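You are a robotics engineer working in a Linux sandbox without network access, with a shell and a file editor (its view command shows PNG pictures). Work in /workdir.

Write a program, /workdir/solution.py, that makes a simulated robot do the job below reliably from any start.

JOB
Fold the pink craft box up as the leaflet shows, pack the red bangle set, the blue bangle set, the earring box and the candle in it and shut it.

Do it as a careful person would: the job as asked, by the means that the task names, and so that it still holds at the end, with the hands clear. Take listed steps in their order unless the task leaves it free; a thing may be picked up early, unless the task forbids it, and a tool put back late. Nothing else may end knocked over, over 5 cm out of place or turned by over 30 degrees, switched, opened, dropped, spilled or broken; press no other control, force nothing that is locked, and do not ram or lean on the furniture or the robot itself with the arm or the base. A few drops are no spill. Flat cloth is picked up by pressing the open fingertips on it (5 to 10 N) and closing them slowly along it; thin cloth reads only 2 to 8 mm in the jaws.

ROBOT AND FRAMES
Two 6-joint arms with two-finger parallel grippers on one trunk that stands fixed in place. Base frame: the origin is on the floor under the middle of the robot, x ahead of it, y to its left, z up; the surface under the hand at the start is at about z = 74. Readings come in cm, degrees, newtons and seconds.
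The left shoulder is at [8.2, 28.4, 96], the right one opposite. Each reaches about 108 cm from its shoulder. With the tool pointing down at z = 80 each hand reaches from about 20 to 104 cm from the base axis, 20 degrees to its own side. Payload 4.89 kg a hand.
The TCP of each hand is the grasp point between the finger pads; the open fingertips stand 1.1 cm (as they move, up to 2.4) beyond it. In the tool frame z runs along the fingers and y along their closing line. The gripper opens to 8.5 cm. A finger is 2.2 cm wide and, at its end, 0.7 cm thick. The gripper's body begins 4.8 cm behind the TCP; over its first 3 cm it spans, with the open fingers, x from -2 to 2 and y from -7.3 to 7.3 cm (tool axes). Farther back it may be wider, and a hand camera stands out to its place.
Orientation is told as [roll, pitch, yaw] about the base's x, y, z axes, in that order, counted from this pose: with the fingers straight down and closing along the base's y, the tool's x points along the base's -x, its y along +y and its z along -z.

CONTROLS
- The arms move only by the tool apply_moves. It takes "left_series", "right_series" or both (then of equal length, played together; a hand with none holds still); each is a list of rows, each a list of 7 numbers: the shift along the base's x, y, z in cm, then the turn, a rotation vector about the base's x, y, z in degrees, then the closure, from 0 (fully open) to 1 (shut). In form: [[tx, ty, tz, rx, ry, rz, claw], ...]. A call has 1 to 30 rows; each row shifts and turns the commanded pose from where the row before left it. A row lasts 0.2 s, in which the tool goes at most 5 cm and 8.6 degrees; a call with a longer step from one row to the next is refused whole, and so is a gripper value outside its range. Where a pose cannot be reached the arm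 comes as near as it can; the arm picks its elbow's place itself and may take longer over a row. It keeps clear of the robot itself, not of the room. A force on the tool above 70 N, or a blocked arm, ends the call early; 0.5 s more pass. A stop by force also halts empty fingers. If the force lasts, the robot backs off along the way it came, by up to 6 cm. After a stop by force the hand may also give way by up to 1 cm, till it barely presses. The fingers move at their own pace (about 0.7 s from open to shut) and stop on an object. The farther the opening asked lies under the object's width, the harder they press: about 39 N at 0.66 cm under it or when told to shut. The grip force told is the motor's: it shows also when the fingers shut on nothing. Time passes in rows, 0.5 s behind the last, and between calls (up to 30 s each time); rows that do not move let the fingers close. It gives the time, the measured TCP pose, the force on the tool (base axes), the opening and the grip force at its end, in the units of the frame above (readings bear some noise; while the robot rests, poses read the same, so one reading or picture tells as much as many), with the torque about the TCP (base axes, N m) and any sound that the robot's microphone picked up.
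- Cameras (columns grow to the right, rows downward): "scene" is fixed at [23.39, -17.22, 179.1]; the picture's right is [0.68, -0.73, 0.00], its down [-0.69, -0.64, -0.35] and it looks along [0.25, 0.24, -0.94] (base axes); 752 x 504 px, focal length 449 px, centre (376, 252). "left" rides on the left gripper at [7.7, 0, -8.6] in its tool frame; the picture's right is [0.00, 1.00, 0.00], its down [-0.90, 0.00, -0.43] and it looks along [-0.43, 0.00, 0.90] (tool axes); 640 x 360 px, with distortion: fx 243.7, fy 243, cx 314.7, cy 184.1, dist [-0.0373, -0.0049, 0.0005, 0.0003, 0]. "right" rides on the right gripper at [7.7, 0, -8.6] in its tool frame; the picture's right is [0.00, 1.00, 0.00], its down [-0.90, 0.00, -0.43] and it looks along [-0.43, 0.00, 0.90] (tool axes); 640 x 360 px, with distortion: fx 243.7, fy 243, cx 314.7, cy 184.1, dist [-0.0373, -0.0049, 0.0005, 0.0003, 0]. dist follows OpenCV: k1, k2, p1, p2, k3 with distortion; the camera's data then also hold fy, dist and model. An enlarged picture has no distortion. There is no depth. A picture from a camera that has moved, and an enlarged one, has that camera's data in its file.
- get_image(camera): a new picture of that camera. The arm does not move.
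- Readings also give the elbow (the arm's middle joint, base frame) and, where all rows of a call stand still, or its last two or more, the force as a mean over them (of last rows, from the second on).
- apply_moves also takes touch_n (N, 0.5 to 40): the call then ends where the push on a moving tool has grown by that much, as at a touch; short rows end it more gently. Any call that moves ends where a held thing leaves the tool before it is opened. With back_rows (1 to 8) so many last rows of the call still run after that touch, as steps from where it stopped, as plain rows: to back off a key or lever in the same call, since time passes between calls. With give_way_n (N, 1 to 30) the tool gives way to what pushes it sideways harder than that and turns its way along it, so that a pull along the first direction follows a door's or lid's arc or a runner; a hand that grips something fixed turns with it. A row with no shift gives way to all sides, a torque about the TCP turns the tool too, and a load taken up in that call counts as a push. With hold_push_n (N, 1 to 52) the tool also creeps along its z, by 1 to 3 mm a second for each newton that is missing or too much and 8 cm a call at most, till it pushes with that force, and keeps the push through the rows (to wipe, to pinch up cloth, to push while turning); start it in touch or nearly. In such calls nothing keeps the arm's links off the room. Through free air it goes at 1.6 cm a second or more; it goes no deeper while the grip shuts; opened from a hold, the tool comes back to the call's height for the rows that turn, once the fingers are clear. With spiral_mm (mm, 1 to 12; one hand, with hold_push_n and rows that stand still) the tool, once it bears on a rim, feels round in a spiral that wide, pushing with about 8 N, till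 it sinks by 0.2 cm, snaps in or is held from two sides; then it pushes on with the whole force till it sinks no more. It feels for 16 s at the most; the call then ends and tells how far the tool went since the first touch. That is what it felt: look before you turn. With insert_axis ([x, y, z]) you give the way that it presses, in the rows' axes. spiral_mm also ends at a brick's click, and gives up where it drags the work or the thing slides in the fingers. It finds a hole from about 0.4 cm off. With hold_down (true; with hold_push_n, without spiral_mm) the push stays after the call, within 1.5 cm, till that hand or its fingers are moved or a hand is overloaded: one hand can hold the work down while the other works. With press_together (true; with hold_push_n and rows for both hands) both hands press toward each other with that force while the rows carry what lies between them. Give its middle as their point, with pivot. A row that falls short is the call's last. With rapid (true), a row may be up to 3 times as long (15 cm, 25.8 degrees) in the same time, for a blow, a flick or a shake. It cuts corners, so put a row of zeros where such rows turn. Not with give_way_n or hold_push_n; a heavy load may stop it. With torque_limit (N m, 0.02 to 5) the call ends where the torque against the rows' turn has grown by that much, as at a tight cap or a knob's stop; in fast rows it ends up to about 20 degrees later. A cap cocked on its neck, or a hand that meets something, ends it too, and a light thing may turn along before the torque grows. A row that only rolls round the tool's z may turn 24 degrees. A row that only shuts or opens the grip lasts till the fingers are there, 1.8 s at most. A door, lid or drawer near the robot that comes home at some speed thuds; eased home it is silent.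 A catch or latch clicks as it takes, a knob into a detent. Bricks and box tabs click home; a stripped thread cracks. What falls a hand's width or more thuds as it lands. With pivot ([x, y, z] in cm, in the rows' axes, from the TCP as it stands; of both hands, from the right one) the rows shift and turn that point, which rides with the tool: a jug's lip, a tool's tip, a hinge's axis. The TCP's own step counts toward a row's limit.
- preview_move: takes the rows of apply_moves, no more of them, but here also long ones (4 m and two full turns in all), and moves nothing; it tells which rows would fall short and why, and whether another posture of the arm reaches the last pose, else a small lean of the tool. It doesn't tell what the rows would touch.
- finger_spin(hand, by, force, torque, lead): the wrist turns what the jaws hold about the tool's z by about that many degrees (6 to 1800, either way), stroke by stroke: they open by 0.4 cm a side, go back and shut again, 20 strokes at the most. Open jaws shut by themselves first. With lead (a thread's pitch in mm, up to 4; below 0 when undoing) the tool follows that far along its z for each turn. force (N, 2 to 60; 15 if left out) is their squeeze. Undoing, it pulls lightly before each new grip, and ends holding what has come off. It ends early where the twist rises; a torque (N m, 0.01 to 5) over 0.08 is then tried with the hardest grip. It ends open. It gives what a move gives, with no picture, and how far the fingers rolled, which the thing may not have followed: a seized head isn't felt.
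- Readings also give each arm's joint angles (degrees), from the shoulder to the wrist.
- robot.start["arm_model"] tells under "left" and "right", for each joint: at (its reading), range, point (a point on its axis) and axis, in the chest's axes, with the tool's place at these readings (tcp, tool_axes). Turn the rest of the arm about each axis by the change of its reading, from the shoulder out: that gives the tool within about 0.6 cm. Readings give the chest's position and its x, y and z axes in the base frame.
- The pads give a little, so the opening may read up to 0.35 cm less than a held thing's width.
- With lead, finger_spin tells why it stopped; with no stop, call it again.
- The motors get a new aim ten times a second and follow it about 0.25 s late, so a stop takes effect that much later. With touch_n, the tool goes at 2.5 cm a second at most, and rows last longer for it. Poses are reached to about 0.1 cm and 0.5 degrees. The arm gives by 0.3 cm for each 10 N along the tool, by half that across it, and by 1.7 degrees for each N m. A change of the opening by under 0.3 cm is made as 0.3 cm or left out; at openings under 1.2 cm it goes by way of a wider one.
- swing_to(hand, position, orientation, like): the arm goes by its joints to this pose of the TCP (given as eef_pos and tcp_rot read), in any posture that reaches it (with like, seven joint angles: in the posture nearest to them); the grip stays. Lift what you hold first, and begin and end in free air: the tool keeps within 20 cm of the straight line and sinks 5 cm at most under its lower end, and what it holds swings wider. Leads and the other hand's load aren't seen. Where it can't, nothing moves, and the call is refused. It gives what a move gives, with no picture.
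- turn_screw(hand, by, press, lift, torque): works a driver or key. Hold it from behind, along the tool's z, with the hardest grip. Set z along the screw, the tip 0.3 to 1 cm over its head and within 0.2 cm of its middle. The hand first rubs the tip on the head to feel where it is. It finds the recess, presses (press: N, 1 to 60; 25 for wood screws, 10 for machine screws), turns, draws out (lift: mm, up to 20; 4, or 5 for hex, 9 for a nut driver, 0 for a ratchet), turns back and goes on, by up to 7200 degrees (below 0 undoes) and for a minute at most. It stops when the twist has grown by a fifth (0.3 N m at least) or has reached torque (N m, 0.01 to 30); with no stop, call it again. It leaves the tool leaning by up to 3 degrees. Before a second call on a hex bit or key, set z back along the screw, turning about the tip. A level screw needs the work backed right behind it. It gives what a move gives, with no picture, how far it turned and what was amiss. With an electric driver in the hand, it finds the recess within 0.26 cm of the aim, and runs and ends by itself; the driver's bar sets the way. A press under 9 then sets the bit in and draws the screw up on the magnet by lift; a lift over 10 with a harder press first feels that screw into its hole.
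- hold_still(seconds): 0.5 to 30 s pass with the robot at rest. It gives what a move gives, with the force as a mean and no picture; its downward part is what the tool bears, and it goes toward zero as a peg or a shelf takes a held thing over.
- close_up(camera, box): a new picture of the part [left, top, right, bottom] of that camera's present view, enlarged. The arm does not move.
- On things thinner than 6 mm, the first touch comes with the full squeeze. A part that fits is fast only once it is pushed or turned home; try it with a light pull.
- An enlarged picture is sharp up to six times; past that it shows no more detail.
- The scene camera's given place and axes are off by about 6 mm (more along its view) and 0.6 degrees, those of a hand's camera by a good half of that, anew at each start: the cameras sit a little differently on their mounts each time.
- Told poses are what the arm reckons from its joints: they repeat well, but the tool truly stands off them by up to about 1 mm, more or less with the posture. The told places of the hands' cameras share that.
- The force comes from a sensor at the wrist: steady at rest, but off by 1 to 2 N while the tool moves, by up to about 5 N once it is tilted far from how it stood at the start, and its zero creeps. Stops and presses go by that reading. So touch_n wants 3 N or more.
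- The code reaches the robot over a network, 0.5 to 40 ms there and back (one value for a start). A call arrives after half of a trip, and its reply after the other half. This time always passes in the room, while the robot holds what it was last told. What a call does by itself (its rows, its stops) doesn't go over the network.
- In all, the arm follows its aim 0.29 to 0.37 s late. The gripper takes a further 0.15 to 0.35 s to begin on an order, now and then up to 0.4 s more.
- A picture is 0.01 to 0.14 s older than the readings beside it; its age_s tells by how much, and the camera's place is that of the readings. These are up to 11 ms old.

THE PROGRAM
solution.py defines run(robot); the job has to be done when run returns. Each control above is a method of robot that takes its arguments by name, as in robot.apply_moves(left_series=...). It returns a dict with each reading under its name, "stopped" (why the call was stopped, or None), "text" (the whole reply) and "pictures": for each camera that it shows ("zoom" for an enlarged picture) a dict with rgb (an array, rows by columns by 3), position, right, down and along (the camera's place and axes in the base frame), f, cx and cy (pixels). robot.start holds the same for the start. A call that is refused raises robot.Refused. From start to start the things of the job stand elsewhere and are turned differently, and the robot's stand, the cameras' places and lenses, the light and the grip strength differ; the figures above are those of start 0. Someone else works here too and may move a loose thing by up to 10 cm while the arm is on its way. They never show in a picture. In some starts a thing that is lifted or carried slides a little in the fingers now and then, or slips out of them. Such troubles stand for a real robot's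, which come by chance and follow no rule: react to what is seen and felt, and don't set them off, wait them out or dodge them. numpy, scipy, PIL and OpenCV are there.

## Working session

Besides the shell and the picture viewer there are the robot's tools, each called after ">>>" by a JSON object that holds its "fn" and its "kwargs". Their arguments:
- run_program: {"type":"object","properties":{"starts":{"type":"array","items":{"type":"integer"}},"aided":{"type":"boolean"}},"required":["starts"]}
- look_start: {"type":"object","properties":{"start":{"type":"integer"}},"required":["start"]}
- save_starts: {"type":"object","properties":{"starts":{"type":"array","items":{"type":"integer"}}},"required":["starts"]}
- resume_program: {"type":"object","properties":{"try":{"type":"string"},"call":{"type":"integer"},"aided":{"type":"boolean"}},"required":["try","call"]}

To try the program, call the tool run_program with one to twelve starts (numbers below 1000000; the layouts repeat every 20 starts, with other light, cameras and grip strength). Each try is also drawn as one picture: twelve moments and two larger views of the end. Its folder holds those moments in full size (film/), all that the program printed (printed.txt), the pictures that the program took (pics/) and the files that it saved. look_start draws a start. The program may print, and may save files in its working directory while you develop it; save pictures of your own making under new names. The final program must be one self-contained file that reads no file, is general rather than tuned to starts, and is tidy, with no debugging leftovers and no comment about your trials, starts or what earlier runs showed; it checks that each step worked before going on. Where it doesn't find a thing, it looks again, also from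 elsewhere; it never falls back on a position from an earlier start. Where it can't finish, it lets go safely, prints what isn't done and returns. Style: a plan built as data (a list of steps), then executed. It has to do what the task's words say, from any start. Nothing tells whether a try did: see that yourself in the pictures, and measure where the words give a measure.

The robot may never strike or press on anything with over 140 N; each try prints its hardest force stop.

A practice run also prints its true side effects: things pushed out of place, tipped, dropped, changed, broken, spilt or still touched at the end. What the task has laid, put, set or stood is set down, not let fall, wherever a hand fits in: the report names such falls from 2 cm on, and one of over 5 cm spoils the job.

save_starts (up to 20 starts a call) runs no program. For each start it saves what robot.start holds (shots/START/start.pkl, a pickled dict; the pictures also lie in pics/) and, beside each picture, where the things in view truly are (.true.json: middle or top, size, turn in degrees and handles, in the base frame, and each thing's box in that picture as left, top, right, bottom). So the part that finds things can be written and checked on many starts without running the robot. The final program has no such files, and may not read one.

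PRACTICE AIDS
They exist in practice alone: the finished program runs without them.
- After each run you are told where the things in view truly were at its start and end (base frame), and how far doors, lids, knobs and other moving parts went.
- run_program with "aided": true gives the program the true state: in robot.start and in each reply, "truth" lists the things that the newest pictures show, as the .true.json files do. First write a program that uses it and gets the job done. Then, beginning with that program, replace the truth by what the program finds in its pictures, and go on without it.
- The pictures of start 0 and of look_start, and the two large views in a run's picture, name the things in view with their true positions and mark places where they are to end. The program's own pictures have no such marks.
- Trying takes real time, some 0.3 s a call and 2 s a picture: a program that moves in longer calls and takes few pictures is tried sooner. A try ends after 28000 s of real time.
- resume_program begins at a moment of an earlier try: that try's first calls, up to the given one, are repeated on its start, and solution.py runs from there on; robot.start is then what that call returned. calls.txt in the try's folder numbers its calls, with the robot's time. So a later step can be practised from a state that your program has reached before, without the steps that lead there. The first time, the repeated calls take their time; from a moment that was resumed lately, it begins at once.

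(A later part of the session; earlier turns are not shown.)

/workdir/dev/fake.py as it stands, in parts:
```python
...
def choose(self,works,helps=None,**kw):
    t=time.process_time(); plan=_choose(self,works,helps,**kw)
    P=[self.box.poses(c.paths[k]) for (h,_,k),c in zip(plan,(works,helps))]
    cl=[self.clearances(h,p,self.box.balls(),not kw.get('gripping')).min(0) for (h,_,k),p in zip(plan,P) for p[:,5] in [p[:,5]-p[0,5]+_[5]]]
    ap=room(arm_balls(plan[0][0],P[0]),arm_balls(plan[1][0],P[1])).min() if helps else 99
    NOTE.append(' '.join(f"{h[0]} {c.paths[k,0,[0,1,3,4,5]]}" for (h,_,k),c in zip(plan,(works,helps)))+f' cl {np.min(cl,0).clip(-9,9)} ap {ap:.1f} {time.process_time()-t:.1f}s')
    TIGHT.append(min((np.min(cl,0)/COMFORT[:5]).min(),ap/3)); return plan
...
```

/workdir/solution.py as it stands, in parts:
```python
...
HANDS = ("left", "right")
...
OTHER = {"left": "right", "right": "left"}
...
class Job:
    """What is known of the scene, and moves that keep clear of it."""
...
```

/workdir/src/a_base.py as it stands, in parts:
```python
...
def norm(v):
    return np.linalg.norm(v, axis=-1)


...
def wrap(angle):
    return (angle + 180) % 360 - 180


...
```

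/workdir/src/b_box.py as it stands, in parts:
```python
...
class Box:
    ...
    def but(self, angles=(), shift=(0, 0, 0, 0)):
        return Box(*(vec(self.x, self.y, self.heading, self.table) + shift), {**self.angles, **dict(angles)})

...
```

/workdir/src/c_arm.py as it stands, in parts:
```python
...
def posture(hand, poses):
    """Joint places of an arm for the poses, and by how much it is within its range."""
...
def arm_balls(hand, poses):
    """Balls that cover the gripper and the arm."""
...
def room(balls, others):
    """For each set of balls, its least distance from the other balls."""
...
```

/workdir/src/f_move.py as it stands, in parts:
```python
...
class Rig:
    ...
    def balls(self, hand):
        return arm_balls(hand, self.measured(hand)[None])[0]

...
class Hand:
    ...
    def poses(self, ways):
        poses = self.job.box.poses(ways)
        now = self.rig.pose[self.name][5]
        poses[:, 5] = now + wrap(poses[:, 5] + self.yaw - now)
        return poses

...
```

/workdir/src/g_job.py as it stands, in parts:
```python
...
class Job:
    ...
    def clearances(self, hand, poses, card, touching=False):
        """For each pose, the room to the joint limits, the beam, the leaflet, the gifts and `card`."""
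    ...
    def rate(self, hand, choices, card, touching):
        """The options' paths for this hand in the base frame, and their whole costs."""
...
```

```bash
cd /workdir && cat src/i_pack.py src/j_plan.py dev/fake.py dev/hook.py dev/mk.py
```

```text
# ----------------------------------------------------------------------------- finding and packing

GRIP_HEIGHT, CARRY_HEIGHT = 0.7, 5.9


def find_box(job):
    """Find the flat blank, and set the hand cameras right by looking at it from several sides."""
    rig = job.rig
    views = [rig.view(camera, picture) for camera, picture in rig.robot.start["pictures"].items()]
    if len(job.fence):
        views = job.views((*HANDS, "scene"))
    rough = fit_box(search(Box(48, 0, 0, TABLE_GUESS), views, 24, 60), views, mounts=dict(rig.mounts))[0]
    job.box = Box(rough.x, rough.y, rough.heading, TABLE_GUESS)
    job.set_fence()
    wide, close = [], []
    for hand in HANDS:
        job.fly(hand, PARK[hand], make_way=False)
        wide += job.views([hand])
    wide += job.views(["scene"])
    for hand, s in SIDE.items():
        for at, lean, yaw in (((5, 8 * s, 20), 25 * s, 90 * s), ((-1, 0, 10), 0, 0), ((5, -2 * s, 12), 0, -90 * s)):
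            choices = options([[way(at, lean * V, OPEN)]], [yaw, 0.7 * yaw])
            (_, pose, k), = job.choose(choices, hands=[hand])
            job.fly(hand, pose)
            close += job.views([hand])
            if yaw == 0 and hand == "left":
                feel_table(job, Hand(job, hand, choices.paths[k], k))
        if hand == "left":
            job.park(hand)
    job.box, shares, _ = fit_box(job.box, close, mounts=rig.mounts)
    if shares.min() < 0.6:
        raise Trouble("the views of the blank do not agree")
    for view in wide:
        view.set_mount(rig.mounts[view.camera])
        view.balance_on_table(job.box)
    for name, kind in KINDS.items():
        gift, agreement = find_gift(kind, wide[:2] + close, job.box, job.box.to_base(5 * U)[:2], 45)
        if agreement > 0.45:
            job.gifts[name] = gift
    job.set_fence()


def feel_table(job, hand):
    hand.go([way((-1, 0, 1.5), gap=OPEN)], 3)
    if not hand.go([way((-1, 0, -1), gap=OPEN)], 0.2, touch_n=3):
        raise Trouble("the table is not felt")
    job.box.table += hand.tip()[2] - CARD
    hand.rise(8)


def is_inside(job, gift):
    return (abs(job.box.from_base(vec(*gift.at, 0))[:2]) < (6, 7.5)).all()


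def sight(job, name, views, near, reach):
    """The gift as these views show it, on the table or in the box, or None."""
    for in_box in (False, True):
        gift, agreement = find_gift(KINDS[name], views, job.box, near, reach, in_box)
        if agreement > 0.5 and is_inside(job, gift) == in_box:
            return gift
    return None


def hunt(job, name):
    """Look for a gift from one place after another."""
    places = [(0, 0)] + [(u, s * v) for u, v in ((2, 20), (18, 22), (-14, 16), (4, 34)) for s in (1, -1)]
    if name in job.gifts:
        was = job.box.from_base(vec(*job.gifts.pop(name).at, 0))[:2]
        places.sort(key=lambda place: norm(was - place))
    for u, v in places:
        try:
            plan = job.choose(options([[way((u, v, 19), gap=OPEN)]], steps(-90, 90, 45)))
        except Trouble:
            continue
        job.arrive(plan)
        gift = sight(job, name, job.views([plan[0][0]]), job.box.to_base(5 * U)[:2], 48)
        if gift:
            return gift
    raise Trouble(f"the {name} is nowhere to be seen")


def grip_options(job, gift, shunned):
    """From above the gift to its place in the box, the fingers across its length."""
    middle, spot = job.box.from_base(vec(*gift.at, gift.foot)), vec(*gift.kind.spot, CARD)
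    gap = gift.kind.length + (0.9 if is_inside(job, gift) else 2.2)
    yaws = steps(-165, 180, 15) if gift.round else gift.yaw - job.box.heading + vec(90, -90)
    paths = [[way(middle + (HOVER + 0.5) * Z, gap=gap, yaw=yaw), way(middle + GRIP_HEIGHT * Z, gap=gap, yaw=yaw)]
             for yaw in wrap(yaws)]
    costs = [sum(4 * cos(path[0][5] - yaw) ** 8 for yaw in shunned) + abs(path[0][5]) / 200 for path in paths]
    return options(paths, [0], costs)


def pick(job, name, shunned):
    """Take a gift; looks again from right above it, in case it has been moved."""
    gift = job.gifts.get(name) or hunt(job, name)
    for _ in range(5):
        job.gifts.pop(name, None)
        choices = grip_options(job, gift, shunned)
        plan = job.choose(choices, gripping=True)
        job.gifts[name] = gift
        job.arrive(plan)
        (hand, _, k), = plan
        seen = sight(job, name, job.views([hand]), gift.at, 14)
        settled = seen and norm(seen.at - gift.at) < 1 and (gift.round or abs(sin(seen.yaw - gift.yaw)) < 0.2)
        job.gifts[name] = gift = seen or hunt(job, name)
        if settled:
            break
    else:
        raise Trouble(f"the {name} does not stay in one place")
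    paths = grip_options(job, gift, ()).paths
    hand = Hand(job, hand, paths[abs(wrap(paths[:, 0, 5] - choices.paths[k, 0, 5])).argmin()], k)
    hand.go([hand.path[0], raised(hand.path[1], 1.8)])
    if hand.go(hand.path[1:], 0.5, touch_n=4):
        shunned.append(hand.yaw)
        raise Trouble(f"something is in the way of the fingers at the {name}")
    if abs(hand.grip(0) - gift.kind.length) > 0.6:
        raise Trouble(f"the fingers missed the {name}")
    job.rig.carrier = hand.name
    del job.gifts[name]
    hand.rise(CARRY_HEIGHT + job.box.table - gift.foot)
    return hand


def pack(job, name, shunned):
    """Set a gift down on its spot in the box."""
    kind = KINDS[name]
    carrier = pick(job, name, shunned)

    def at(u, height):
        return np.r_[way((u, kind.spot[1], height + GRIP_HEIGHT), gap=kind.length)[:6], 0]

    wide_of = kind.spot[0] * 1.15
    path = [at(wide_of, CARRY_HEIGHT), at(wide_of, CARD + 0.6), at(kind.spot[0], CARD + 0.4), at(kind.spot[0], -0.4)]
    hand, = job.take_places(options([path[:1]], ALONG_V), hands=[carrier.name])
    hand.go([path[0], raised(path[0], -0.5)])
    touched = hand.go(path[1:], 0.4, touch_n=3.5)
    if not touched or hand.tip()[2] > CARD + GRIP_HEIGHT + 1.0:
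        raise Trouble(f"the {name} does not come down on the floor of the box")
    job.rig.carrier = None
    hand.grip(kind.length + 0.6)
    hand.rise(HOVER)
    spot = job.box.to_base((*kind.spot, 0))[:2]
    gift, agreement = find_gift(kind, job.views([hand.name]), job.box, spot, 12, in_box=True)
    if agreement > 0.4:
        job.gifts[name] = gift
    if agreement < 0.4 or norm(gift.at - spot) > 0.8:
        raise Trouble(f"the {name} does not lie in its place")


# ----------------------------------------------------------------------------- the plan

Step = namedtuple("Step", "text action arguments", defaults=((),))
TRIES = 4


def make_plan():
    return [Step("find the blank and the gifts", find_box),
            *[Step(f"fold the {side} side up", fold_side, (side,)) for side in ("right", "left")],
            *[Step(f"fold the {side} ears in", fold_ears, (side,)) for side in ("left", "right")],
            Step("make room at the front", free_front),
            Step("raise the front wall", raise_front),
            Step("roll the inner wall over the ears", roll_front),
            Step("lock the tabs", lock_front),
            Step("make room at the back", free_back),
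            *[Step(f"fold the {side} wing", fold_wing, (side,)) for side in ("right", "left")],
            Step("fold the flap", fold_flap),
            Step("raise the back wall and the lid", raise_lid),
            *[Step(f"pack the {name}", pack, (name, [])) for name in KINDS],
            Step("shut the lid", shut_lid),
            Step("take the hands away", clear_hands)]


def clear_hands(job):
    for hand in HANDS:
        job.park(hand)


def let_go(job):
    """Free the fingers of whatever they hold or press on, and raise the hands."""
    rig = job.rig
    for name in HANDS:
        hand = Hand(job, name, np.zeros((1, 7)), 0)
        if hand.tip()[2] > 25:
            continue
        gap = rig.measured(name)[6]
        if rig.carrier == name:
            rig.carrier = None
            if gap > 3:
                hand.shift((0.3 - hand.tip()[2]) * Z, 0.4, touch_n=3.5)
        if rig.reading[name + "_finger_force"] > 5 and gap > 0.1:
            hand.grip(min(gap + 1.2, OPEN))
        hand.rise(max(9 - hand.tip()[2], 3))


def run(robot):
    job, plan = Job(robot), make_plan()
    for number, step in enumerate(plan):
        for _ in range(TRIES):
            try:
                step.action(job, *step.arguments)
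                break
            except (Trouble, robot.Refused) as trouble:
                print(f"{step.text}: {trouble}")
                let_go(job)
        else:
            print("Not done: " + "; ".join(left.text for left in plan[number:]))
            return
    print("The box is folded, packed and shut.")
"""dry run of the planning with a fake robot: perfect box knowledge"""
import pickle,sys,time,json,glob
exec(''.join(open(f).read() for f in sorted(glob.glob('src/*.py'))))
np.set_printoptions(precision=1,suppress=True,linewidth=200)
def truths(i):
    T=[]
    for f in glob.glob(f'shots/{i}/pics/*.true.json'):
        d=json.load(open(f)); T+=d if isinstance(d,list) else d['things']
    return T
class Fake:
    class Refused(Exception): pass
    def __init__(s,i):
        s.start=pickle.load(open(f'shots/{i}/start.pkl','rb')); s.r={k:v for k,v in s.start.items() if k!='pictures'}; s.t=0; s.calls=0; s.minroom=99
    def apply_moves(s,**kw):
        r=s.r; r['stopped']=None; r['text']='heard: click, click'; s.calls+=1
        for h in HANDS:
            rows=kw.get(h+'_series')
            if not rows: continue
            assert 1<=len(rows)<=30
            R=Rotation.from_euler('xyz',r[h+'_tcp_rot'],degrees=True); p=vec(*r[h+'_eef_pos'])
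            for row in rows:
                assert norm(vec(*row[:3]))<=5 and norm(vec(*row[3:6]))<=8.6,row
                p=p+row[:3]; R=Rotation.from_rotvec(row[3:6],degrees=True)*R; n=len(rows)
                lim=74+(0.1 if 5<OPEN*(1-row[6])<7 and not JOB.rig.carrier else 1.0 if JOB.rig.carrier else .3)
                if 'touch_n' in kw and p[2]-tip_length(max(OPEN*(1-row[6]),5*bool(JOB.rig.carrier)))-.25*(5<OPEN*(1-row[6])<7)<lim: r['stopped']='as was asked'; break
            r[h+'_eef_pos']=p; r[h+'_tcp_rot']=R.as_euler('xyz',degrees=True); r[h+'_gripper_width']=max(OPEN*(1-row[6]),s.thick)
            r[h+'_force']=[0,0,kw.get('hold_push_n',0)]
        s.t+=.2*n+.5
        return dict(r)
    thick=.3
def look(self,*c): return [self.box.angles[n] for n in c]
Job.look=look
def pry(hand,hinge,out,length,top): hand.go(pry_ways(hinge,out,length,top)); hand.rig.robot.t+=8
def sight(job,name,views,near,reach): job.rig.robot.thick=KINDS[name].length; return job.gifts[name]
def find_gift(kind,views,box,near,reach,in_box=False): JOB.rig.robot.thick=.3; return Gift(kind,*near,box.heading+90,74.3),1
Job.views=lambda s,c=0:[]
_choose=Job.choose; _park=Job.park
def park(s,h): NOTE.append('PARK'); _park(s,h)
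Job.park=park
def choose(self,works,helps=None,**kw):
    t=time.process_time(); plan=_choose(self,works,helps,**kw)
    P=[self.box.poses(c.paths[k]) for (h,_,k),c in zip(plan,(works,helps))]
    cl=[self.clearances(h,p,self.box.balls(),not kw.get('gripping')).min(0) for (h,_,k),p in zip(plan,P) for p[:,5] in [p[:,5]-p[0,5]+_[5]]]
    ap=room(arm_balls(plan[0][0],P[0]),arm_balls(plan[1][0],P[1])).min() if helps else 99
    NOTE.append(' '.join(f"{h[0]} {c.paths[k,0,[0,1,3,4,5]]}" for (h,_,k),c in zip(plan,(works,helps)))+f' cl {np.min(cl,0).clip(-9,9)} ap {ap:.1f} {time.process_time()-t:.1f}s')
    TIGHT.append(min((np.min(cl,0)/COMFORT[:5]).min(),ap/3)); return plan
Job.choose=choose
for i in [int(x) for x in sys.argv[2:]] or range(20):
    rb=Fake(i); JOB=job=Job(rb); T=truths(i); b=[t for t in T if t['name']=='pink craft box'][0]; job.box=Box(*b['centre'][:2],b['yaw']+90,74.)
    for t in T:
        n=t['name']
        if n=='bangle set': n=('red ' if job.box.from_base(vec(*t['centre']))[1]>0 else 'blue ')+n
        if n in KINDS: job.gifts[n]=Gift(KINDS[n],*t['centre'][:2],t['yaw'],74)
    job.set_fence(); NOTE=[]; TIGHT=[]
    for h in HANDS: job.park(h)
    for k,st in enumerate(make_plan()):
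        if k==0: continue
        NOTE=[]; TIGHT=[1]; t0=rb.t
        try: st.action(job,*st.arguments)
        except Trouble as e: print(i,'FAIL',st.text,e,NOTE); let_go(job); continue
        if sys.argv[1]=='v' or min(TIGHT)<.35 or 'PARK' in NOTE and k<19: print(i,st.text,f'{rb.t-t0:.0f}s',*NOTE)
    print(i,'total',round(rb.t),rb.calls)


# ---- development hook
import pickle,time,base64,traceback,zlib
np.set_printoptions(precision=2,suppress=True,linewidth=200)
PIV={'right side':(0,-8.15),'left side':(0,8.15),'front wall':(-7.17,0),'back wall':(7.17,0),'lid':(11.66,0),'lid flap':(24.95,0),'left lid wing':(18.3,7.7),'right lid wing':(18.3,-7.7)}
LOG=[]; LOOKS=[]; T0=time.time()
def short(n): return ''.join(w[0] for w in n.split()) if ' ' in n else n
def log(*a):
    LOG.append(f"[{CNT.n} {CNT.clock:.0f}s] "+' '.join(str(x) for x in a)); open('log.txt','w').write('\n'.join(LOG)+'\n')
class Counter:
    def __init__(s,r,n): s.r=r; s.n=n; s.start=r.start; s.Refused=r.Refused; s.clock=r.start.get('clock',0); s.truth=None
    def __getattr__(s,k):
        f=getattr(s.r,k)
        def g(**kw):
            s.n+=1; r=f(**kw); s.clock=r.get('clock',s.clock); s.truth=r.get('truth')
            if r.get('stopped') and 'as was asked' not in r['stopped']: log('STOP',r['stopped'][:110])
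            for l in r['text'].splitlines():
                if 'heard' in l or 'short' in l: log('TEXT',l[:200])
            if k=='apply_moves' and VERBOSE:
                for h in HANDS:
                    if h+'_series' in kw: log('   mv',h[0],len(kw[h+'_series']),JOB.box.from_base(vec(*r[h+'_eef_pos'])),'F',vec(*r[h+'_force'])@JOB.box.axes,'w',r[h+'_gripper_width'],r[h+'_finger_force'])
            return r
        return g
def truth(job,at=(4,0,2),rad=20):
    if not AIDED: return None,{}
    v=SCENE; uv=v.project(job.box.to_base(at)); r=rad*v.focal[0]/norm(job.box.to_base(at)-v.eye); W,H=v.size
    CNT.close_up(camera='scene',box=[int(x) for x in(max(0,uv[0]-r*W/H),max(0,uv[1]-r),min(W,uv[0]+r*W/H),min(H,uv[1]+r))])
    T=(CNT.truth or [])+SEEN; A=[];P=[];ang={}
    for t in T:
        n=t['name'][15:]
        if t['name'].startswith('pink craft') and 'now' in t: ang[n.replace('lid flap','flap').replace('lid wing','wing')]=t['now']
        if n in PIV and t['pivot'][2]<74.35: A.append(PIV[n]);P.append(t['pivot'][:2])
        if t['name']=='pink craft box': A.append((0,0));P.append(t['centre'][:2])
    if len(set(A))<2: return None,ang
    A=np.array(A);P=np.array(P);_,k=np.unique(A,axis=0,return_index=True);A=A[k];P=P[k];a=A-A.mean(0);p=P-P.mean(0)
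    y=np.degrees(np.arctan2((a[:,0]*p[:,1]-a[:,1]*p[:,0]).sum(),(a*p).sum()));R=turn(y*Z)[:2,:2]
    return vec(*(P.mean(0)-R@A.mean(0)),y),ang
SEEN=[]; VIEWS=[]
_view=Rig.view
def view(self,camera,picture=None):
    v=_view(self,camera,picture); v.call=CNT.n
    if picture is None: SEEN.extend(CNT.truth or []); VIEWS.append((camera,CNT.n,v.balls))
    return v
Rig.view=view
_look=Job.look
def look(self,*creases):
    SEEN.clear(); VIEWS.clear(); before=dict(vars(self.box)); before['angles']=dict(before['angles']); t=time.time()
    try: return _look(self,*creases)
    finally:
        tp,ang=truth(self); b=self.box
        LOOKS.append(dict(views=list(VIEWS),before=before,creases=creases,pose=tp,angles=ang,mounts=dict(self.rig.mounts))); pickle.dump(LOOKS,open('looks.pkl','wb'))
        e='' if tp is None else np.r_[b.from_base(vec(*tp[:2],0))[:2],tp[2]-b.heading]
        log(' look',[short(c) for c in creases],vec(b.x,b.y,b.heading),'err',e,' '.join(f"{short(n)}={a:.0f}"+(f"/{ang[n]:.0f}" if n in ang else '') for n,a in b.angles.items() if abs(a)>.5 or abs(ang.get(n,0))>3))
Job.look=look
_choose=Job.choose
def choose(self,works,helps=None,**kw):
    t=time.process_time(); plan=_choose(self,works,helps,**kw)
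    log(' plan',*[f"{h[0]} {c.paths[k,0]}" for (h,_,k),c in zip(plan,(works,helps))],f'{time.process_time()-t:.1f}s'); return plan
Job.choose=choose
_find=find_gift
def find_gift(kind,views,box,near,reach,in_box=False):
    g,a=_find(kind,views,box,near,reach,in_box); name=[n for n,k in KINDS.items() if k==kind][0]
    c=[t for t in SEEN[::-1] if t['name'] in name and 'centre' in t]; e=''
    if g and c: t=min(c,key=lambda t:round(norm(g.at-t['centre'][:2])/3)); e=f"err {g.at-t['centre'][:2]} z {t['centre'][2]} tilt {t['tilt']} {'' if g.round else round((g.yaw-t['yaw']+90)%180-90,1)}"
    log(' gift',name,in_box,None if g is None else box.from_base(vec(*g.at,0))[:2],round(a,2),e,[v.call for v in views]); return g,a
def snapshot(job):
    return dict(box=vars(job.box),fence=job.fence,gifts={n:(*g.at,g.yaw,g.foot) for n,g in job.gifts.items()},mounts=job.rig.mounts,pose=job.rig.pose,n=CNT.n)
_plan=make_plan
def make_plan():
    def wrapped(k,step):
        def action(job,*a):
            log('STEP',k,step.text,f'real {time.time()-T0:.0f}'); pickle.dump(dict(snapshot(job),step=k),open(f'state{k}_{CNT.n}.pkl','wb'))
            try: step.action(job,*a)
            except Trouble as e: log('TROUBLE',e); raise
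            if k==0: log(' table',round(job.box.table,2),job.rig.mounts)
        return Step(step.text,action,step.arguments)
    return [wrapped(k,s) for k,s in enumerate(_plan())][(STATE or {}).get('step',0):LAST+1]
_Job=Job
def Job(robot):
    global JOB,SCENE
    JOB=job=_Job(robot)
    if STATE:
        job.box=Box(**STATE['box']); job.fence=STATE['fence']; job.rig.mounts=STATE['mounts']; job.rig.pose=STATE['pose']
        job.gifts={n:Gift(KINDS[n],*g) for n,g in STATE['gifts'].items()}
    if AIDED: SCENE=_view(job.rig,'scene',robot.start.get('pictures',{}).get('scene'))
    return job
_run=run
def run(robot):
    global CNT,AIDED
    CNT=Counter(robot,STATE['n'] if STATE else 0)
    try: _run(CNT)
    except Exception: log(traceback.format_exc()); print(traceback.format_exc()[-600:])
    log('END',f'real {time.time()-T0:.0f}')
"""usage: mk.py [last=N] [state=path] [aided=0] [verbose=0] [tries=N] | mk.py final"""
import sys,glob,pickle,base64
a=dict(x.split('=') for x in sys.argv[1:] if '=' in x)
s=''.join(open(f).read() for f in sorted(glob.glob('/workdir/src/*.py')))
if 'final' not in sys.argv:
    st='None'
    if 'state' in a:
        f=sorted(glob.glob(a['state']))[0]; d=open(f,'rb').read(); st=f"pickle.loads(base64.b64decode({base64.b64encode(d)!r}))"; print(f,'call',pickle.loads(d)['n'])
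    s+=open('/workdir/dev/hook.py').read()+f"LAST={a.get('last',99)}; AIDED={a.get('aided',1)}; VERBOSE={a.get('verbose',1)}; STATE={st}\n"
    if 'tries' in a: s+=f"TRIES={a['tries']}\n"
    if 'extra' in a: s+=open(a['extra']).read()
open('/workdir/solution.py','w').write(s); compile(s,'s','exec')
```

```bash
cd /workdir && cat src/d_see.py src/e_gift.py; cat dev/e12.py
```

```text
# ----------------------------------------------------------------------------- seeing

class View:
    """A picture with its camera, and the robot's parts that may hide things in it."""

    def __init__(self, camera, picture, mount, balls):
        self.camera, self.balls = camera, balls
        self.rgb = np.asarray(picture["rgb"], np.float32)
        self.told_eye = vec(*picture["position"])
        self.told_axes = np.array([picture[k] for k in ("right", "down", "along")], float).T
        self.focal = vec(picture["f"], picture.get("fy", picture["f"]))
        self.centre = vec(picture["cx"], picture["cy"])
        self.dist = picture.get("dist", [0] * 5)
        self.size = vec(*self.rgb.shape[1::-1])
        self.set_mount(mount)
        self.set_grey(self.commonest_colour(cv2.resize(self.rgb, (96, 64), interpolation=cv2.INTER_AREA)))

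    def set_mount(self, mount):
        """`mount`: the camera's true shift and turn from its told place, in its own axes."""
        self.eye = self.told_eye + self.told_axes @ mount[:3]
        self.axes = self.told_axes @ turn(mount[3:])

    @staticmethod
    def commonest_colour(colours):
        colours = colours.reshape(-1, 3) + 1
        lit = colours[(colours.max(1) < 250) & (colours[:, 1] > 70)]
        tints = np.log(lit[:, ::2] / lit[:, 1:2]) if len(lit) > 20 else np.zeros((1, 2))
        tint = tints[np.argsort(tints[:, 0])[len(tints) // 4]]
        for width in (0.12, 0.08, 0.05, 0.04):
            tint = np.median(tints[norm(tints - tint) <= max(width, norm(tints - tint).min())], 0)
        return np.exp([tint[0], 0, tint[1]])

    def set_grey(self, grey):
        """Take out the colour cast and work out how pink each pixel is (table 0, card 1)."""
        self.colour = self.rgb / grey.astype(np.float32)
        red, green, blue = cv2.split(self.colour)
        self.tint = red - green + np.minimum(blue - green, 0)
        self.pink = np.clip(cv2.GaussianBlur(self.tint / (red + green + 30), (0, 0), 0.7) / 0.15, 0, 1)

    def balance_on_table(self, box):
        around = box.to_base(vec(*product(steps(-12, 26, 1), (-15, -14, 14, 15), [0])))
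        pixels = self.project(around)
        good = self.shows(around, pixels) & np.isinf(box.cast(self.eye, around - self.eye)[0])
        if good.sum() > 30:
            self.set_grey(self.commonest_colour(self.sample(cv2.blur(self.rgb, (5, 5)), pixels[good])))

    def bend(self, flat):
        k1, k2, p1, p2, k3 = self.dist
        x, y = flat[..., 0], flat[..., 1]
        r2 = np.minimum(x * x + y * y, 3.0)
        gain = 1 + r2 * (k1 + r2 * (k2 + r2 * k3))
        return np.stack([x * gain + 2 * p1 * x * y + p2 * (r2 + 2 * x * x),
                         y * gain + 2 * p2 * x * y + p1 * (r2 + 2 * y * y)], -1)

    def project(self, points):
        local = (points - self.eye) @ self.axes
        return self.centre + self.focal * self.bend(local[..., :2] / np.maximum(local[..., 2:], 1e-2))

    def rays(self, pixels):
        bent = flat = (pixels - self.centre) / self.focal
        for _ in range(6):
            flat = flat + bent - self.bend(flat)
        return unit(np.c_[flat, np.ones(len(flat))] @ self.axes.T)

    def within(self, pixels, border=3):
        return ((pixels > border) & (pixels < self.size - border - 1)).all(-1)

    def shows(self, points, pixels):
        """Which points are in the picture and not behind the robot."""
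        rays, balls = points - self.eye, self.balls[:, :3] - self.eye
        along = unit(rays) @ balls.T
        hidden = ((balls ** 2).sum(1) - along ** 2 < self.balls[:, 3] ** 2) & (along > 0)
        hidden &= (along < norm(rays)[:, None] + 1) & (norm(balls) > self.balls[:, 3] + 2)
        return self.within(pixels) & ~hidden.any(1)

    @staticmethod
    def sample(image, pixels):
        flat = np.clip(pixels, -9, 9999).reshape(-1, 2).astype(np.float32)
        padded = np.resize(flat, (len(flat) // 1000 + 1, 1000, 2))
        values = cv2.remap(image, padded, None, cv2.INTER_LINEAR, borderMode=cv2.BORDER_REPLICATE)
        return values.reshape(-1, *image.shape[2:])[:len(flat)].reshape(pixels.shape[:-1] + image.shape[2:])


def search(box, views, reach, swing):
    """The best place for the box within `reach` and `swing` of where it is thought to be."""
    faces = box.from_base(box.place(FACE_POINTS))
    rim = box.from_base(box.place({n: p[:, :3] + 1.6 * p[:, 3:] for n, p in EDGE_POINTS.items()}))
    probes = []
    for view in views:
        bare = rim[np.isinf(box.cast(view.eye, box.to_base(rim) - view.eye)[0])]
        inside, outside = faces[::len(faces) // 70], bare[::max(1, len(bare) // 70)]
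        weights = np.r_[np.full(len(inside), 1 / len(inside)), np.full(len(outside), -1 / max(1, len(outside)))]
        probes.append((view, cv2.GaussianBlur(view.pink, (0, 0), 2), np.vstack([inside, outside]), weights))
    for step, turn_step in ((2.0, 6.0), (0.7, 2.0), (0.3, 0.8)):
        shifts = vec(*product(steps(-reach, reach, step), steps(-reach, reach, step), [0]))
        turns = steps(-swing, swing, turn_step)
        scores = np.zeros((len(turns), len(shifts)))
        for (view, pink, points, weights), (k, angle) in product(probes, enumerate(turns)):
            pixels = view.project(box.but(shift=(0, 0, angle, 0)).to_base(points) + shifts[:, None])
            scores[k] += (view.sample(pink, pixels) * view.within(pixels)) @ weights
        k, j = np.unravel_index(scores.argmax(), scores.shape)
        box = box.but(shift=(*shifts[j, :2], turns[k], 0))
        reach, swing = 1.4 * step, 1.5 * turn_step
    return box


def match_edges(box, view, span):
    """Pair the box's pink outlines with those in the picture, within `span` pixels.

    Returns the points' numbers, the outlines' normals in the picture, the pixels found,
    and how many points should have been found.
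    """
    points = box.place(EDGE_POINTS)
    pixels = view.project(points)
    index = np.flatnonzero(view.shows(points, pixels))
    pixels = pixels[index]
    ahead = view.project(box.place({n: p[:, :3] + 0.05 * np.cross(Z, p[:, 3:]) for n, p in EDGE_POINTS.items()})[index])
    normals = unit((ahead - pixels + 1e-9)[:, ::-1] * (1, -1))
    probes = pixels[:, None] + vec(-2.5, -0.4, 0.4, 2.5)[:, None] * normals[:, None]
    pink = box.cast(view.eye, view.rays(probes.reshape(-1, 2)))[1].reshape(-1, 4)
    keep = (pink[:, 0] == pink[:, 1]) & (pink[:, 1] != pink[:, 2]) & (pink[:, 2] == pink[:, 3])
    index, pixels, normals = index[keep], pixels[keep], normals[keep] * np.where(pink[keep, :1], 1, -1)
    if not len(index):
        return index, normals, pixels, 0
    offsets = np.arange(-span, span + 0.1, 0.5)
    profile = view.sample(view.pink, pixels[:, None] + offsets[:, None] * normals[:, None])
    falls = (profile[:, :-1] >= 0.6) & (profile[:, 1:] < 0.6)
    shift = offsets[np.where(falls, abs(offsets[:-1]), 99).argmin(1)]
    window = np.arange(-2.5, 2.6, 0.5)
    for _ in range(2):
        tint = view.sample(view.tint, pixels[:, None] + (shift[:, None] + window)[..., None] * normals[:, None])
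        high, low = tint[:, :2].mean(1), tint[:, -2:].mean(1)
        level = (tint - low[:, None]) / np.maximum(high - low, 1)[:, None]
        shift = shift + np.clip(0.5 * level.sum(1) - 2.75, -1.5, 1.5)
    found = falls.any(1) & (high - low > np.maximum(5, 0.35 * high))
    return index[found], normals[found], (pixels + shift[:, None] * normals)[found], len(index)


def fit_box(box, views, loose=(), mounts=None, spans=(12, 6, 3, 3)):
    """Fit the box's place and the creases `loose` to the outlines in the views.

    With `mounts`, the cameras' mounts are fitted too, and the table's height a little. Returns the box
    and, for each view, the share and number of its outline points that agree.
    """
    cameras = list(mounts or ())
    slack = np.r_[0.7, 0.7, 2.0, 0.02 if mounts else 1e-4, [8.0] * len(loose), [0.4] * 6 * len(cameras)]
    state = np.zeros(len(slack))

    def apply(values):
        for view in views if mounts else ():
            view.set_mount(values[4 + len(loose):].reshape(-1, 6)[cameras.index(view.camera)])
        return box.but({n: box.angles[n] + d for n, d in zip(loose, values[4:])}, values[:4])

    def errors(values):
        points = apply(values).place(EDGE_POINTS)
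        return [((view.project(points[index]) - found) * normals).sum(1)
                for view, (index, normals, found, _) in zip(views, matches)]

    for span in spans:
        matches = [match_edges(apply(state), view, span) for view in views]
        start, error = state, np.concatenate(errors(state))
        slopes = np.stack([(np.concatenate(errors(state + 0.01 * e)) - error) / 0.01 for e in np.eye(len(state))], 1)
        for scale in np.geomspace(span, span / 5, 6):
            weights = 0.3 / (1 + ((error + slopes @ (state - start)) / scale) ** 2) ** 2
            system = slopes.T @ (weights[:, None] * slopes) + np.diag(slack ** -2.0)
            state = start - np.linalg.solve(system, slopes.T @ (weights * error) + start / slack ** 2)
    agree = np.array([(abs(e) < 1.3).sum() for e in errors(state)])
    for camera, mount in zip(cameras, state[4 + len(loose):].reshape(-1, 6)):
        mounts[camera] = mount
    return apply(state), agree / np.maximum([m[3] for m in matches], 1), agree


def scan_crease(box, views, name, angles):
    """Of the given angles for a crease, the one that explains the pictures best."""
    moving = carried_by(name)
    trials = [box.but({name: angle}) for angle in angles]
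    swept = np.vstack([t.place({n: p[:len(p) * (n in moving)] for n, p in EDGE_POINTS.items()}) for t in trials])
    scores = np.zeros(len(trials))
    for view in views:
        seen = view.project(swept)
        seen = seen[view.shows(swept, seen)]
        if len(seen) < 20:
            continue
        mask = np.zeros(view.pink.shape, np.uint8)
        cv2.fillConvexPoly(mask, cv2.convexHull(seen.astype(np.int32)), 1)
        pixels = np.argwhere(mask)[:, ::-1]
        pixels = pixels[np.random.default_rng(0).permutation(len(pixels))[:5000]].astype(float)
        rays = view.rays(pixels)
        clear = view.shows(view.eye + rays * norm(swept.mean(0) - view.eye), pixels)
        rays, evidence = rays[clear], view.sample(view.pink, pixels[clear]) - 0.6
        depth, pink = box.cast(view.eye, rays, [n for n in PANELS if n not in moving])
        for k, trial in enumerate(trials):
            near, its_pink = trial.cast(view.eye, rays, moving)
            scores[k] += evidence @ np.where(near < depth, its_pink, pink)
    return angles[scores.argmax()]


# ----------------------------------------------------------------------------- the gifts
# A gift's outline is a rounded rectangle. It is coloured all over, except for what shows
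# inside a `wall` at the top and down to the share `hollow` of its height. `spot` is its
# place in the box.

Kind = namedtuple("Kind", "length width height corner wall hollow hue spread spot")
KINDS = {"red bangle set": Kind(5.6, 5.6, 1.8, 2.8, 0.35, 1, 360, 13, (-2.3, 3.2)),
         "blue bangle set": Kind(5.6, 5.6, 1.8, 2.8, 0.35, 1, 228, 20, (2.62, -3.2)),
         "earring box": Kind(5.2, 4.0, 1.9, 0.1, 9, 0, 183, 18, (3.3, 3.5)),
         "candle": Kind(4.8, 4.8, 1.8, 2.4, 0.4, 0, 35, 14, (-2.7, -3.6))}
LEVELS = np.linspace(1, 0, 5)
WINDOW = vec(*[(x, y, 0) for x, y in product(steps(-4.2, 4.2, 0.2), repeat=2) if np.hypot(x, y) < 4.2])


def colour_map(view, kind, in_box):
    """How much each pixel has the gift's colour, from 0 to 1. Shaded card is nearly red."""
    hue, saturation, value = cv2.split(cv2.cvtColor(cv2.GaussianBlur(view.colour, (0, 0), 0.7), cv2.COLOR_RGB2HSV))
    least = 0.2 if abs(wrap(kind.hue)) > 20 else 0.4 if in_box else 0.26
    return (np.clip((saturation * value / (value + 6) - least) / 0.12, 0, 1)
            * np.clip((kind.spread - abs(wrap(hue - kind.hue))) / 5, 0, 1))


class Gift:
    """A gift's place: its middle, the way its length points and the height of its foot."""

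    def __init__(self, kind, x, y, yaw, foot):
        self.kind, self.at, self.yaw, self.foot = kind, vec(x, y), yaw, foot
        self.round = kind.length == kind.width

    def distance(self, points):
        """How far points (x, y) are outside the outline."""
        kind, axes = self.kind, vec((cos(self.yaw), -sin(self.yaw)), (sin(self.yaw), cos(self.yaw)))
        over = abs((points - self.at) @ axes) - vec(kind.length, kind.width) / 2 + kind.corner
        return (np.hypot(*np.maximum(over, 0).T).T + np.minimum(np.maximum(over[..., 0], over[..., 1]), 0)
                - kind.corner)

    def balls(self):
        """Balls that fill the gift."""
        grid = vec(*product(steps(-2.4, 2.4, 0.6), repeat=2)) + self.at
        grid = grid[self.distance(grid) < -0.7]
        return np.c_[grid, np.full(len(grid), self.foot + 1), np.full(len(grid), 0.9)]

    def cover(self, crossings, blur):
        """How much of its colour shows along rays, given where these cross its levels."""
        distance = self.distance(crossings)
        through = distance[1 - LEVELS <= self.kind.hollow].max(0) + self.kind.wall
        return np.clip(0.5 + np.minimum(-distance.min(0), through) / blur, 0, 1)

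    def window(self, view, colour, box, every):
        """The unhidden rays around the gift: where they cross its levels, and their colour."""
        points = WINDOW[::every] + vec(*self.at, self.foot + self.kind.height / 2)
        points = points[view.shows(points, view.project(points))]
        points = points[box.cast(view.eye, points - view.eye)[0] > 1]
        share = (self.foot + self.kind.height * LEVELS[:, None] - view.eye[2]) / (points[:, 2] - view.eye[2])
        return (view.eye + share[..., None] * (points - view.eye))[..., :2], view.sample(colour, view.project(points))


def fit_gift(gift, views, colours, box):
    """Fit a gift to the views. Returns it and how well its colour agrees, from 0 to 1."""
    def placed(values):
        return Gift(gift.kind, values[0], values[1], 20 * values[2], gift.foot)

    for blur, every in ((0.8, 4), (0.25, 1 + len(views) // 4)):
        windows = [gift.window(view, colour, box, every) for view, colour in zip(views, colours)]
        crossings, seen = np.hstack([w[0] for w in windows]), np.hstack([w[1] for w in windows])
        if len(seen) * every < 0.5 * len(WINDOW):
            return gift, 0.0
        yaws = [gift.yaw] if gift.round or blur < 0.5 else steps(0, 165, 15)
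        start = min((vec(*gift.at, yaw / 20) for yaw in yaws),
                    key=lambda values: abs(placed(values).cover(crossings, blur) - seen).sum())
        gift = placed(start + least_squares(lambda d: np.r_[placed(start + d).cover(crossings, blur) - seen, 0.1 * d],
                                            np.zeros(3), method="lm", xtol=1e-3, ftol=1e-3, max_nfev=30).x)
        cover = gift.cover(crossings, blur)
        agreement = np.minimum(cover, seen).sum() / max(np.maximum(cover, seen).sum(), 150 / every)
        if agreement < 0.25:
            break
    return gift, agreement


def find_gift(kind, views, box, near, reach, in_box=False):
    """The best match for a gift within `reach` of a point, and how well it agrees."""
    colours, guesses = [colour_map(view, kind, in_box) for view in views], []
    foot = box.table + CARD * in_box
    for view, colour in zip(views, colours):
        grow = int(np.clip(0.5 * view.focal[0] / (view.eye[2] - foot), 2, 10)) * 2 + 1
        stats = cv2.connectedComponentsWithStats(cv2.dilate((colour > 0.5).astype(np.uint8), np.ones((grow, grow))))[2]
        rays = view.rays(stats[1:, :2] + stats[1:, 2:4] / 2)
        lengths = (foot + 1 - view.eye[2]) / np.minimum(rays[:, 2], -0.05)
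        spots = (view.eye + lengths[:, None] * rays)[:, :2]
        sizes = (stats[1:, 2:4].max(1) - grow) * lengths / view.focal[0]
        for spot in spots[(sizes > 3.2) & (sizes < 16) & (norm(spots - near) < reach)]:
            if all(norm(spot - other) > 1.5 for other in guesses):
                guesses.append(spot)
    found = [fit_gift(Gift(kind, *spot, 0, foot), views, colours, box) for spot in guesses]
    return max(found + [(None, 0.01)], key=lambda match: match[1])


def run(robot):
    B=begin(robot); look(B,at=(10,0,0))
    h,o,sv='right','left',-1
    B.go(h,B.F.p(19.5,sv*16,14),ori(B),1)
    press(B,o,19.5,-sv*3.,ori(B,-90,(0,-sv,0),22),38)
    H=(19.5,sv*7.7,.15); e=(0,sv,0)
    look(B,at=(19,0,0))
    pry3(B,h,H,e,3.75,0); look(B,at=(19,0,0))
    R,off,r=fold(B,h,H,e,3.75,0,175,wait=0); look(B,f'over{sv}',at=(19,0,0))
    unpush(B,h,H,e,R,off,r,170); look(B,at=(19,0,0))
    up(B,h,4); B.go(h,B.F.p(24,sv*10,14),ori(B,90)); up(B,o,10); look(B,at=(10,0,0))
    press(B,o,0,2,ori(B,-90,(-.3,1,0),25),25); look(B,at=(10,0,0))
    def P(b,t,a):
        Hl,Hf,d,n,df,nf=chain(b,t,a-b-t); R=ori(B,90,(1,0,0),90-a)
        return at(B,Hf+1.6*df,R,TIP),R,None
    p,R,_=P(0,0,70); B.go(h,p-5*R[:,2],R,cw(3)); B.go(h,p,speed=1.5); B.go(h,None,None,1); rest(B,h); show(B,h)
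    Q=[P(b,b/12,np.interp(b,[0,90],[70,135])) for b in np.arange(0,91,4.5)]
    B.path({h:Q[:11]}); show(B,h); look(B,'l45',at=(10,0,4))
    B.path({h:Q[11:]}); show(B,h); look(B,'l90',at=(10,0,4))
    B.path({h:Q[:10:-2]}); B.go(h,None,None,cw(4)); rest(B,h); p,R=B.cmd[h]; B.go(h,p-5*R[:,2],speed=2); look(B,'lfree',at=(10,0,4))
    up(B,o,10); B.go(o,B.F.p(-12,12,14),ori(B,0)); B.go(h,B.F.p(22,-14,22),ori(B,90)); look(B,'end',at=(8,0,4),rad=18)
```

```bash
cd /workdir && cat > /tmp/dbg.py <<'EOF'
import sys
src=open('dev/fake.py').read()
src=src.replace("Job.choose=choose\n","""
def choose2(self,works,helps=None,**kw):
    try: return choose(self,works,helps,**kw)
    except Trouble:
        for hand in HANDS:
            for nm,c,touch in (('w',works,True),('h',helps,False)):
                if c is None: continue
                paths=self.box.poses(c.paths).reshape(c.paths.shape)
                roll=paths[:,0,5]-posture(hand,paths[:,0])['swing']; paths[...,5]+=(wrap(roll)-roll)[:,None]
                card=self.box.balls() if nm=='w' else np.vstack([self.box.but(s).balls() for s in ({},*kw.get('states',()))])
                cl=self.clearances(hand,paths.reshape(-1,7),card,touch).reshape(len(paths),-1,5).min(1)
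                print(hand,nm,len(cl),'ok',(cl.min(1)>0).sum(),cl[:2] if nm=='w' else cl.max(0))
        raise
Job.choose=choose2
""")
exec(src)
EOF
python /tmp/dbg.py q 5
```

```text
5 raise the front wall 33s r [-14.6   0.   -4.5   0.   90. ] l [  5.3   0.8  21.2  21.2 -90. ] cl [9.  9.  9.  9.  2.3] ap 0.3 3.5s
left w 2 ok 0 [[-0.8 25.9  5.1 17.4  4.5]
 [-0.8 25.9  5.1 14.2  4.5]]
left h 384 ok 38 [41.2 27.9 28.  17.9  1.9]
right w 2 ok 2 [[ 6.1 25.9  5.1 17.4  4.5]
 [ 6.1 25.9  5.1 14.2  4.5]]
right h 384 ok 38 [50.7 27.9 28.  17.9  1.9]
5 FAIL raise the back wall and the lid there is no room for the hands []
5 pack the blue bangle set 21s r [  9.6 -23.1   0.    0.    0. ] cl [9.  9.  4.9 7.5 8.2] ap 99.0 0.0s r [ 3.  -3.2  0.   0.   0. ] cl [9.  9.  9.  6.3 2.4] ap 99.0 0.0s PARK
5 pack the earring box 20s l [ 21.8  20.2   0.    0.  -38. ] cl [9.  9.  0.5 9.  7.1] ap 99.0 0.0s l [3.8 3.5 0.  0.  0. ] cl [9.  9.  9.  4.7 2. ] ap 99.0 0.0s PARK
5 pack the candle 20s r [ -1.6 -23.5   0.    0.    0. ] cl [9.  9.  9.  9.  8.5] ap 99.0 0.0s r [-3.1 -3.6  0.   0.   0. ] cl [9.  9.  9.  4.6 1.8] ap 99.0 0.0s PARK
left w 2 ok 0 [[-0.6 28.9 -1.6  2.9  3.3]
 [-0.6 28.9 -1.6  2.9  3.3]]
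left h 1 ok 1 [34.   7.1 29.4  3.9  0.7]
right w 2 ok 0 [[ 6.2 28.9 -1.6  2.9  3.3]
 [ 6.2 28.9 -1.6  2.9  3.3]]
right h 1 ok 1 [43.9  7.1 29.4  3.9  0.7]
5 FAIL shut the lid there is no room for the hands []
5 total 388 164
```

```bash
cd /workdir && cat > /tmp/dbg.py <<'EOF'
import sys
src=open('dev/fake.py').read()
src=src.replace("Job.choose=choose\n","""
def choose2(self,works,helps=None,**kw):
    try: return choose(self,works,helps,**kw)
    except Trouble:
        for hand in HANDS:
            card=np.vstack([self.box.but(s).balls() for s in ({},*kw.get('states',()))])
            paths,costs=self.rate(hand,works,self.box.balls(),True)
            print(hand,costs)
            if helps is None: continue
            ip,ic=self.rate(OTHER[hand],helps,card,False)
            for k in np.flatnonzero(np.isfinite(costs)):
                ib=arm_balls(OTHER[hand],ip.reshape(-1,7)).reshape(len(ip),-1,4)
                ap=room(ib,arm_balls(hand,paths[k]))
                for j in np.argsort(-ap-100*np.isfinite(ic))[:4]: 
                    wb=arm_balls(hand,paths[k]); hb=ib[j]
                    d=norm(wb[:,:,None,:3]-hb[None,None,:,:3])-wb[:,:,None,3]-hb[None,None,:,3]
                    print('  ',k,helps.paths[j,0],round(ic[j],1),round(ap[j],1),np.unravel_index(d.argmin(),d.shape),wb.shape)
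        raise
Job.choose=choose2
""")
exec(src)
EOF
python /tmp/dbg.py q 5 | head -24
```

```text
5 raise the front wall 33s r [-14.6   0.   -4.5   0.   90. ] l [  5.3   0.8  21.2  21.2 -90. ] cl [9.  9.  9.  9.  2.3] ap 0.3 3.9s
left [inf inf]
right [0.3 0.9]
   0 [ -0.8   2.8   8.8 -21.2  21.2   0.    0. ] 4.4 -0.2 (np.int64(11), np.int64(18), np.int64(19)) (12, 52, 4)
   0 [ -0.8   2.8   8.8 -21.2  21.2 -90.    0. ] 4.1 -1.0 (np.int64(11), np.int64(6), np.int64(18)) (12, 52, 4)
   0 [ -3.1   4.1   8.8 -14.1  14.1   0.    0. ] 3.6 -1.4 (np.int64(11), np.int64(18), np.int64(19)) (12, 52, 4)
   0 [ -0.8   2.8   8.8 -21.2  21.2  90.    0. ] 4.9 -2.0 (np.int64(11), np.int64(6), np.int64(16)) (12, 52, 4)
   1 [ -3.3  -2.7   8.8 -21.2  21.2   0.    0. ] 3.9 -2.2 (np.int64(11), np.int64(10), np.int64(14)) (12, 52, 4)
   1 [ -0.8   2.8   8.8 -21.2  21.2 -90.    0. ] 4.1 -2.6 (np.int64(11), np.int64(16), np.int64(19)) (12, 52, 4)
   1 [ -0.8   2.8   8.8 -21.2  21.2   0.    0. ] 4.4 -2.6 (np.int64(11), np.int64(16), np.int64(19)) (12, 52, 4)
   1 [ -0.8   2.8   8.8 -21.2  21.2  90.    0. ] 4.9 -2.6 (np.int64(11), np.int64(16), np.int64(19)) (12, 52, 4)
5 FAIL raise the back wall and the lid there is no room for the hands []
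5 pack the blue bangle set 21s r [  9.6 -23.1   0.    0.    0. ] cl [9.  9.  4.9 7.5 8.2] ap 99.0 0.0s r [ 3.  -3.2  0.   0.   0. ] cl [9.  9.  9.  6.3 2.4] ap 99.0 0.0s PARK
5 pack the earring box 20s l [ 21.8  20.2   0.    0.  -38. ] cl [9.  9.  0.5 9.  7.1] ap 99.0 0.0s l [3.8 3.5 0.  0.  0. ] cl [9.  9.  9.  4.7 2. ] ap 99.0 0.0s PARK
5 pack the candle 20s r [ -1.6 -23.5   0.    0.    0. ] cl [9.  9.  9.  9.  8.5] ap 99.0 0.0s r [-3.1 -3.6  0.   0.   0. ] cl [9.  9.  9.  4.6 1.8] ap 99.0 0.0s PARK
left [inf inf]
right [inf inf]
5 FAIL shut the lid there is no room for the hands []
5 total 388 164
```

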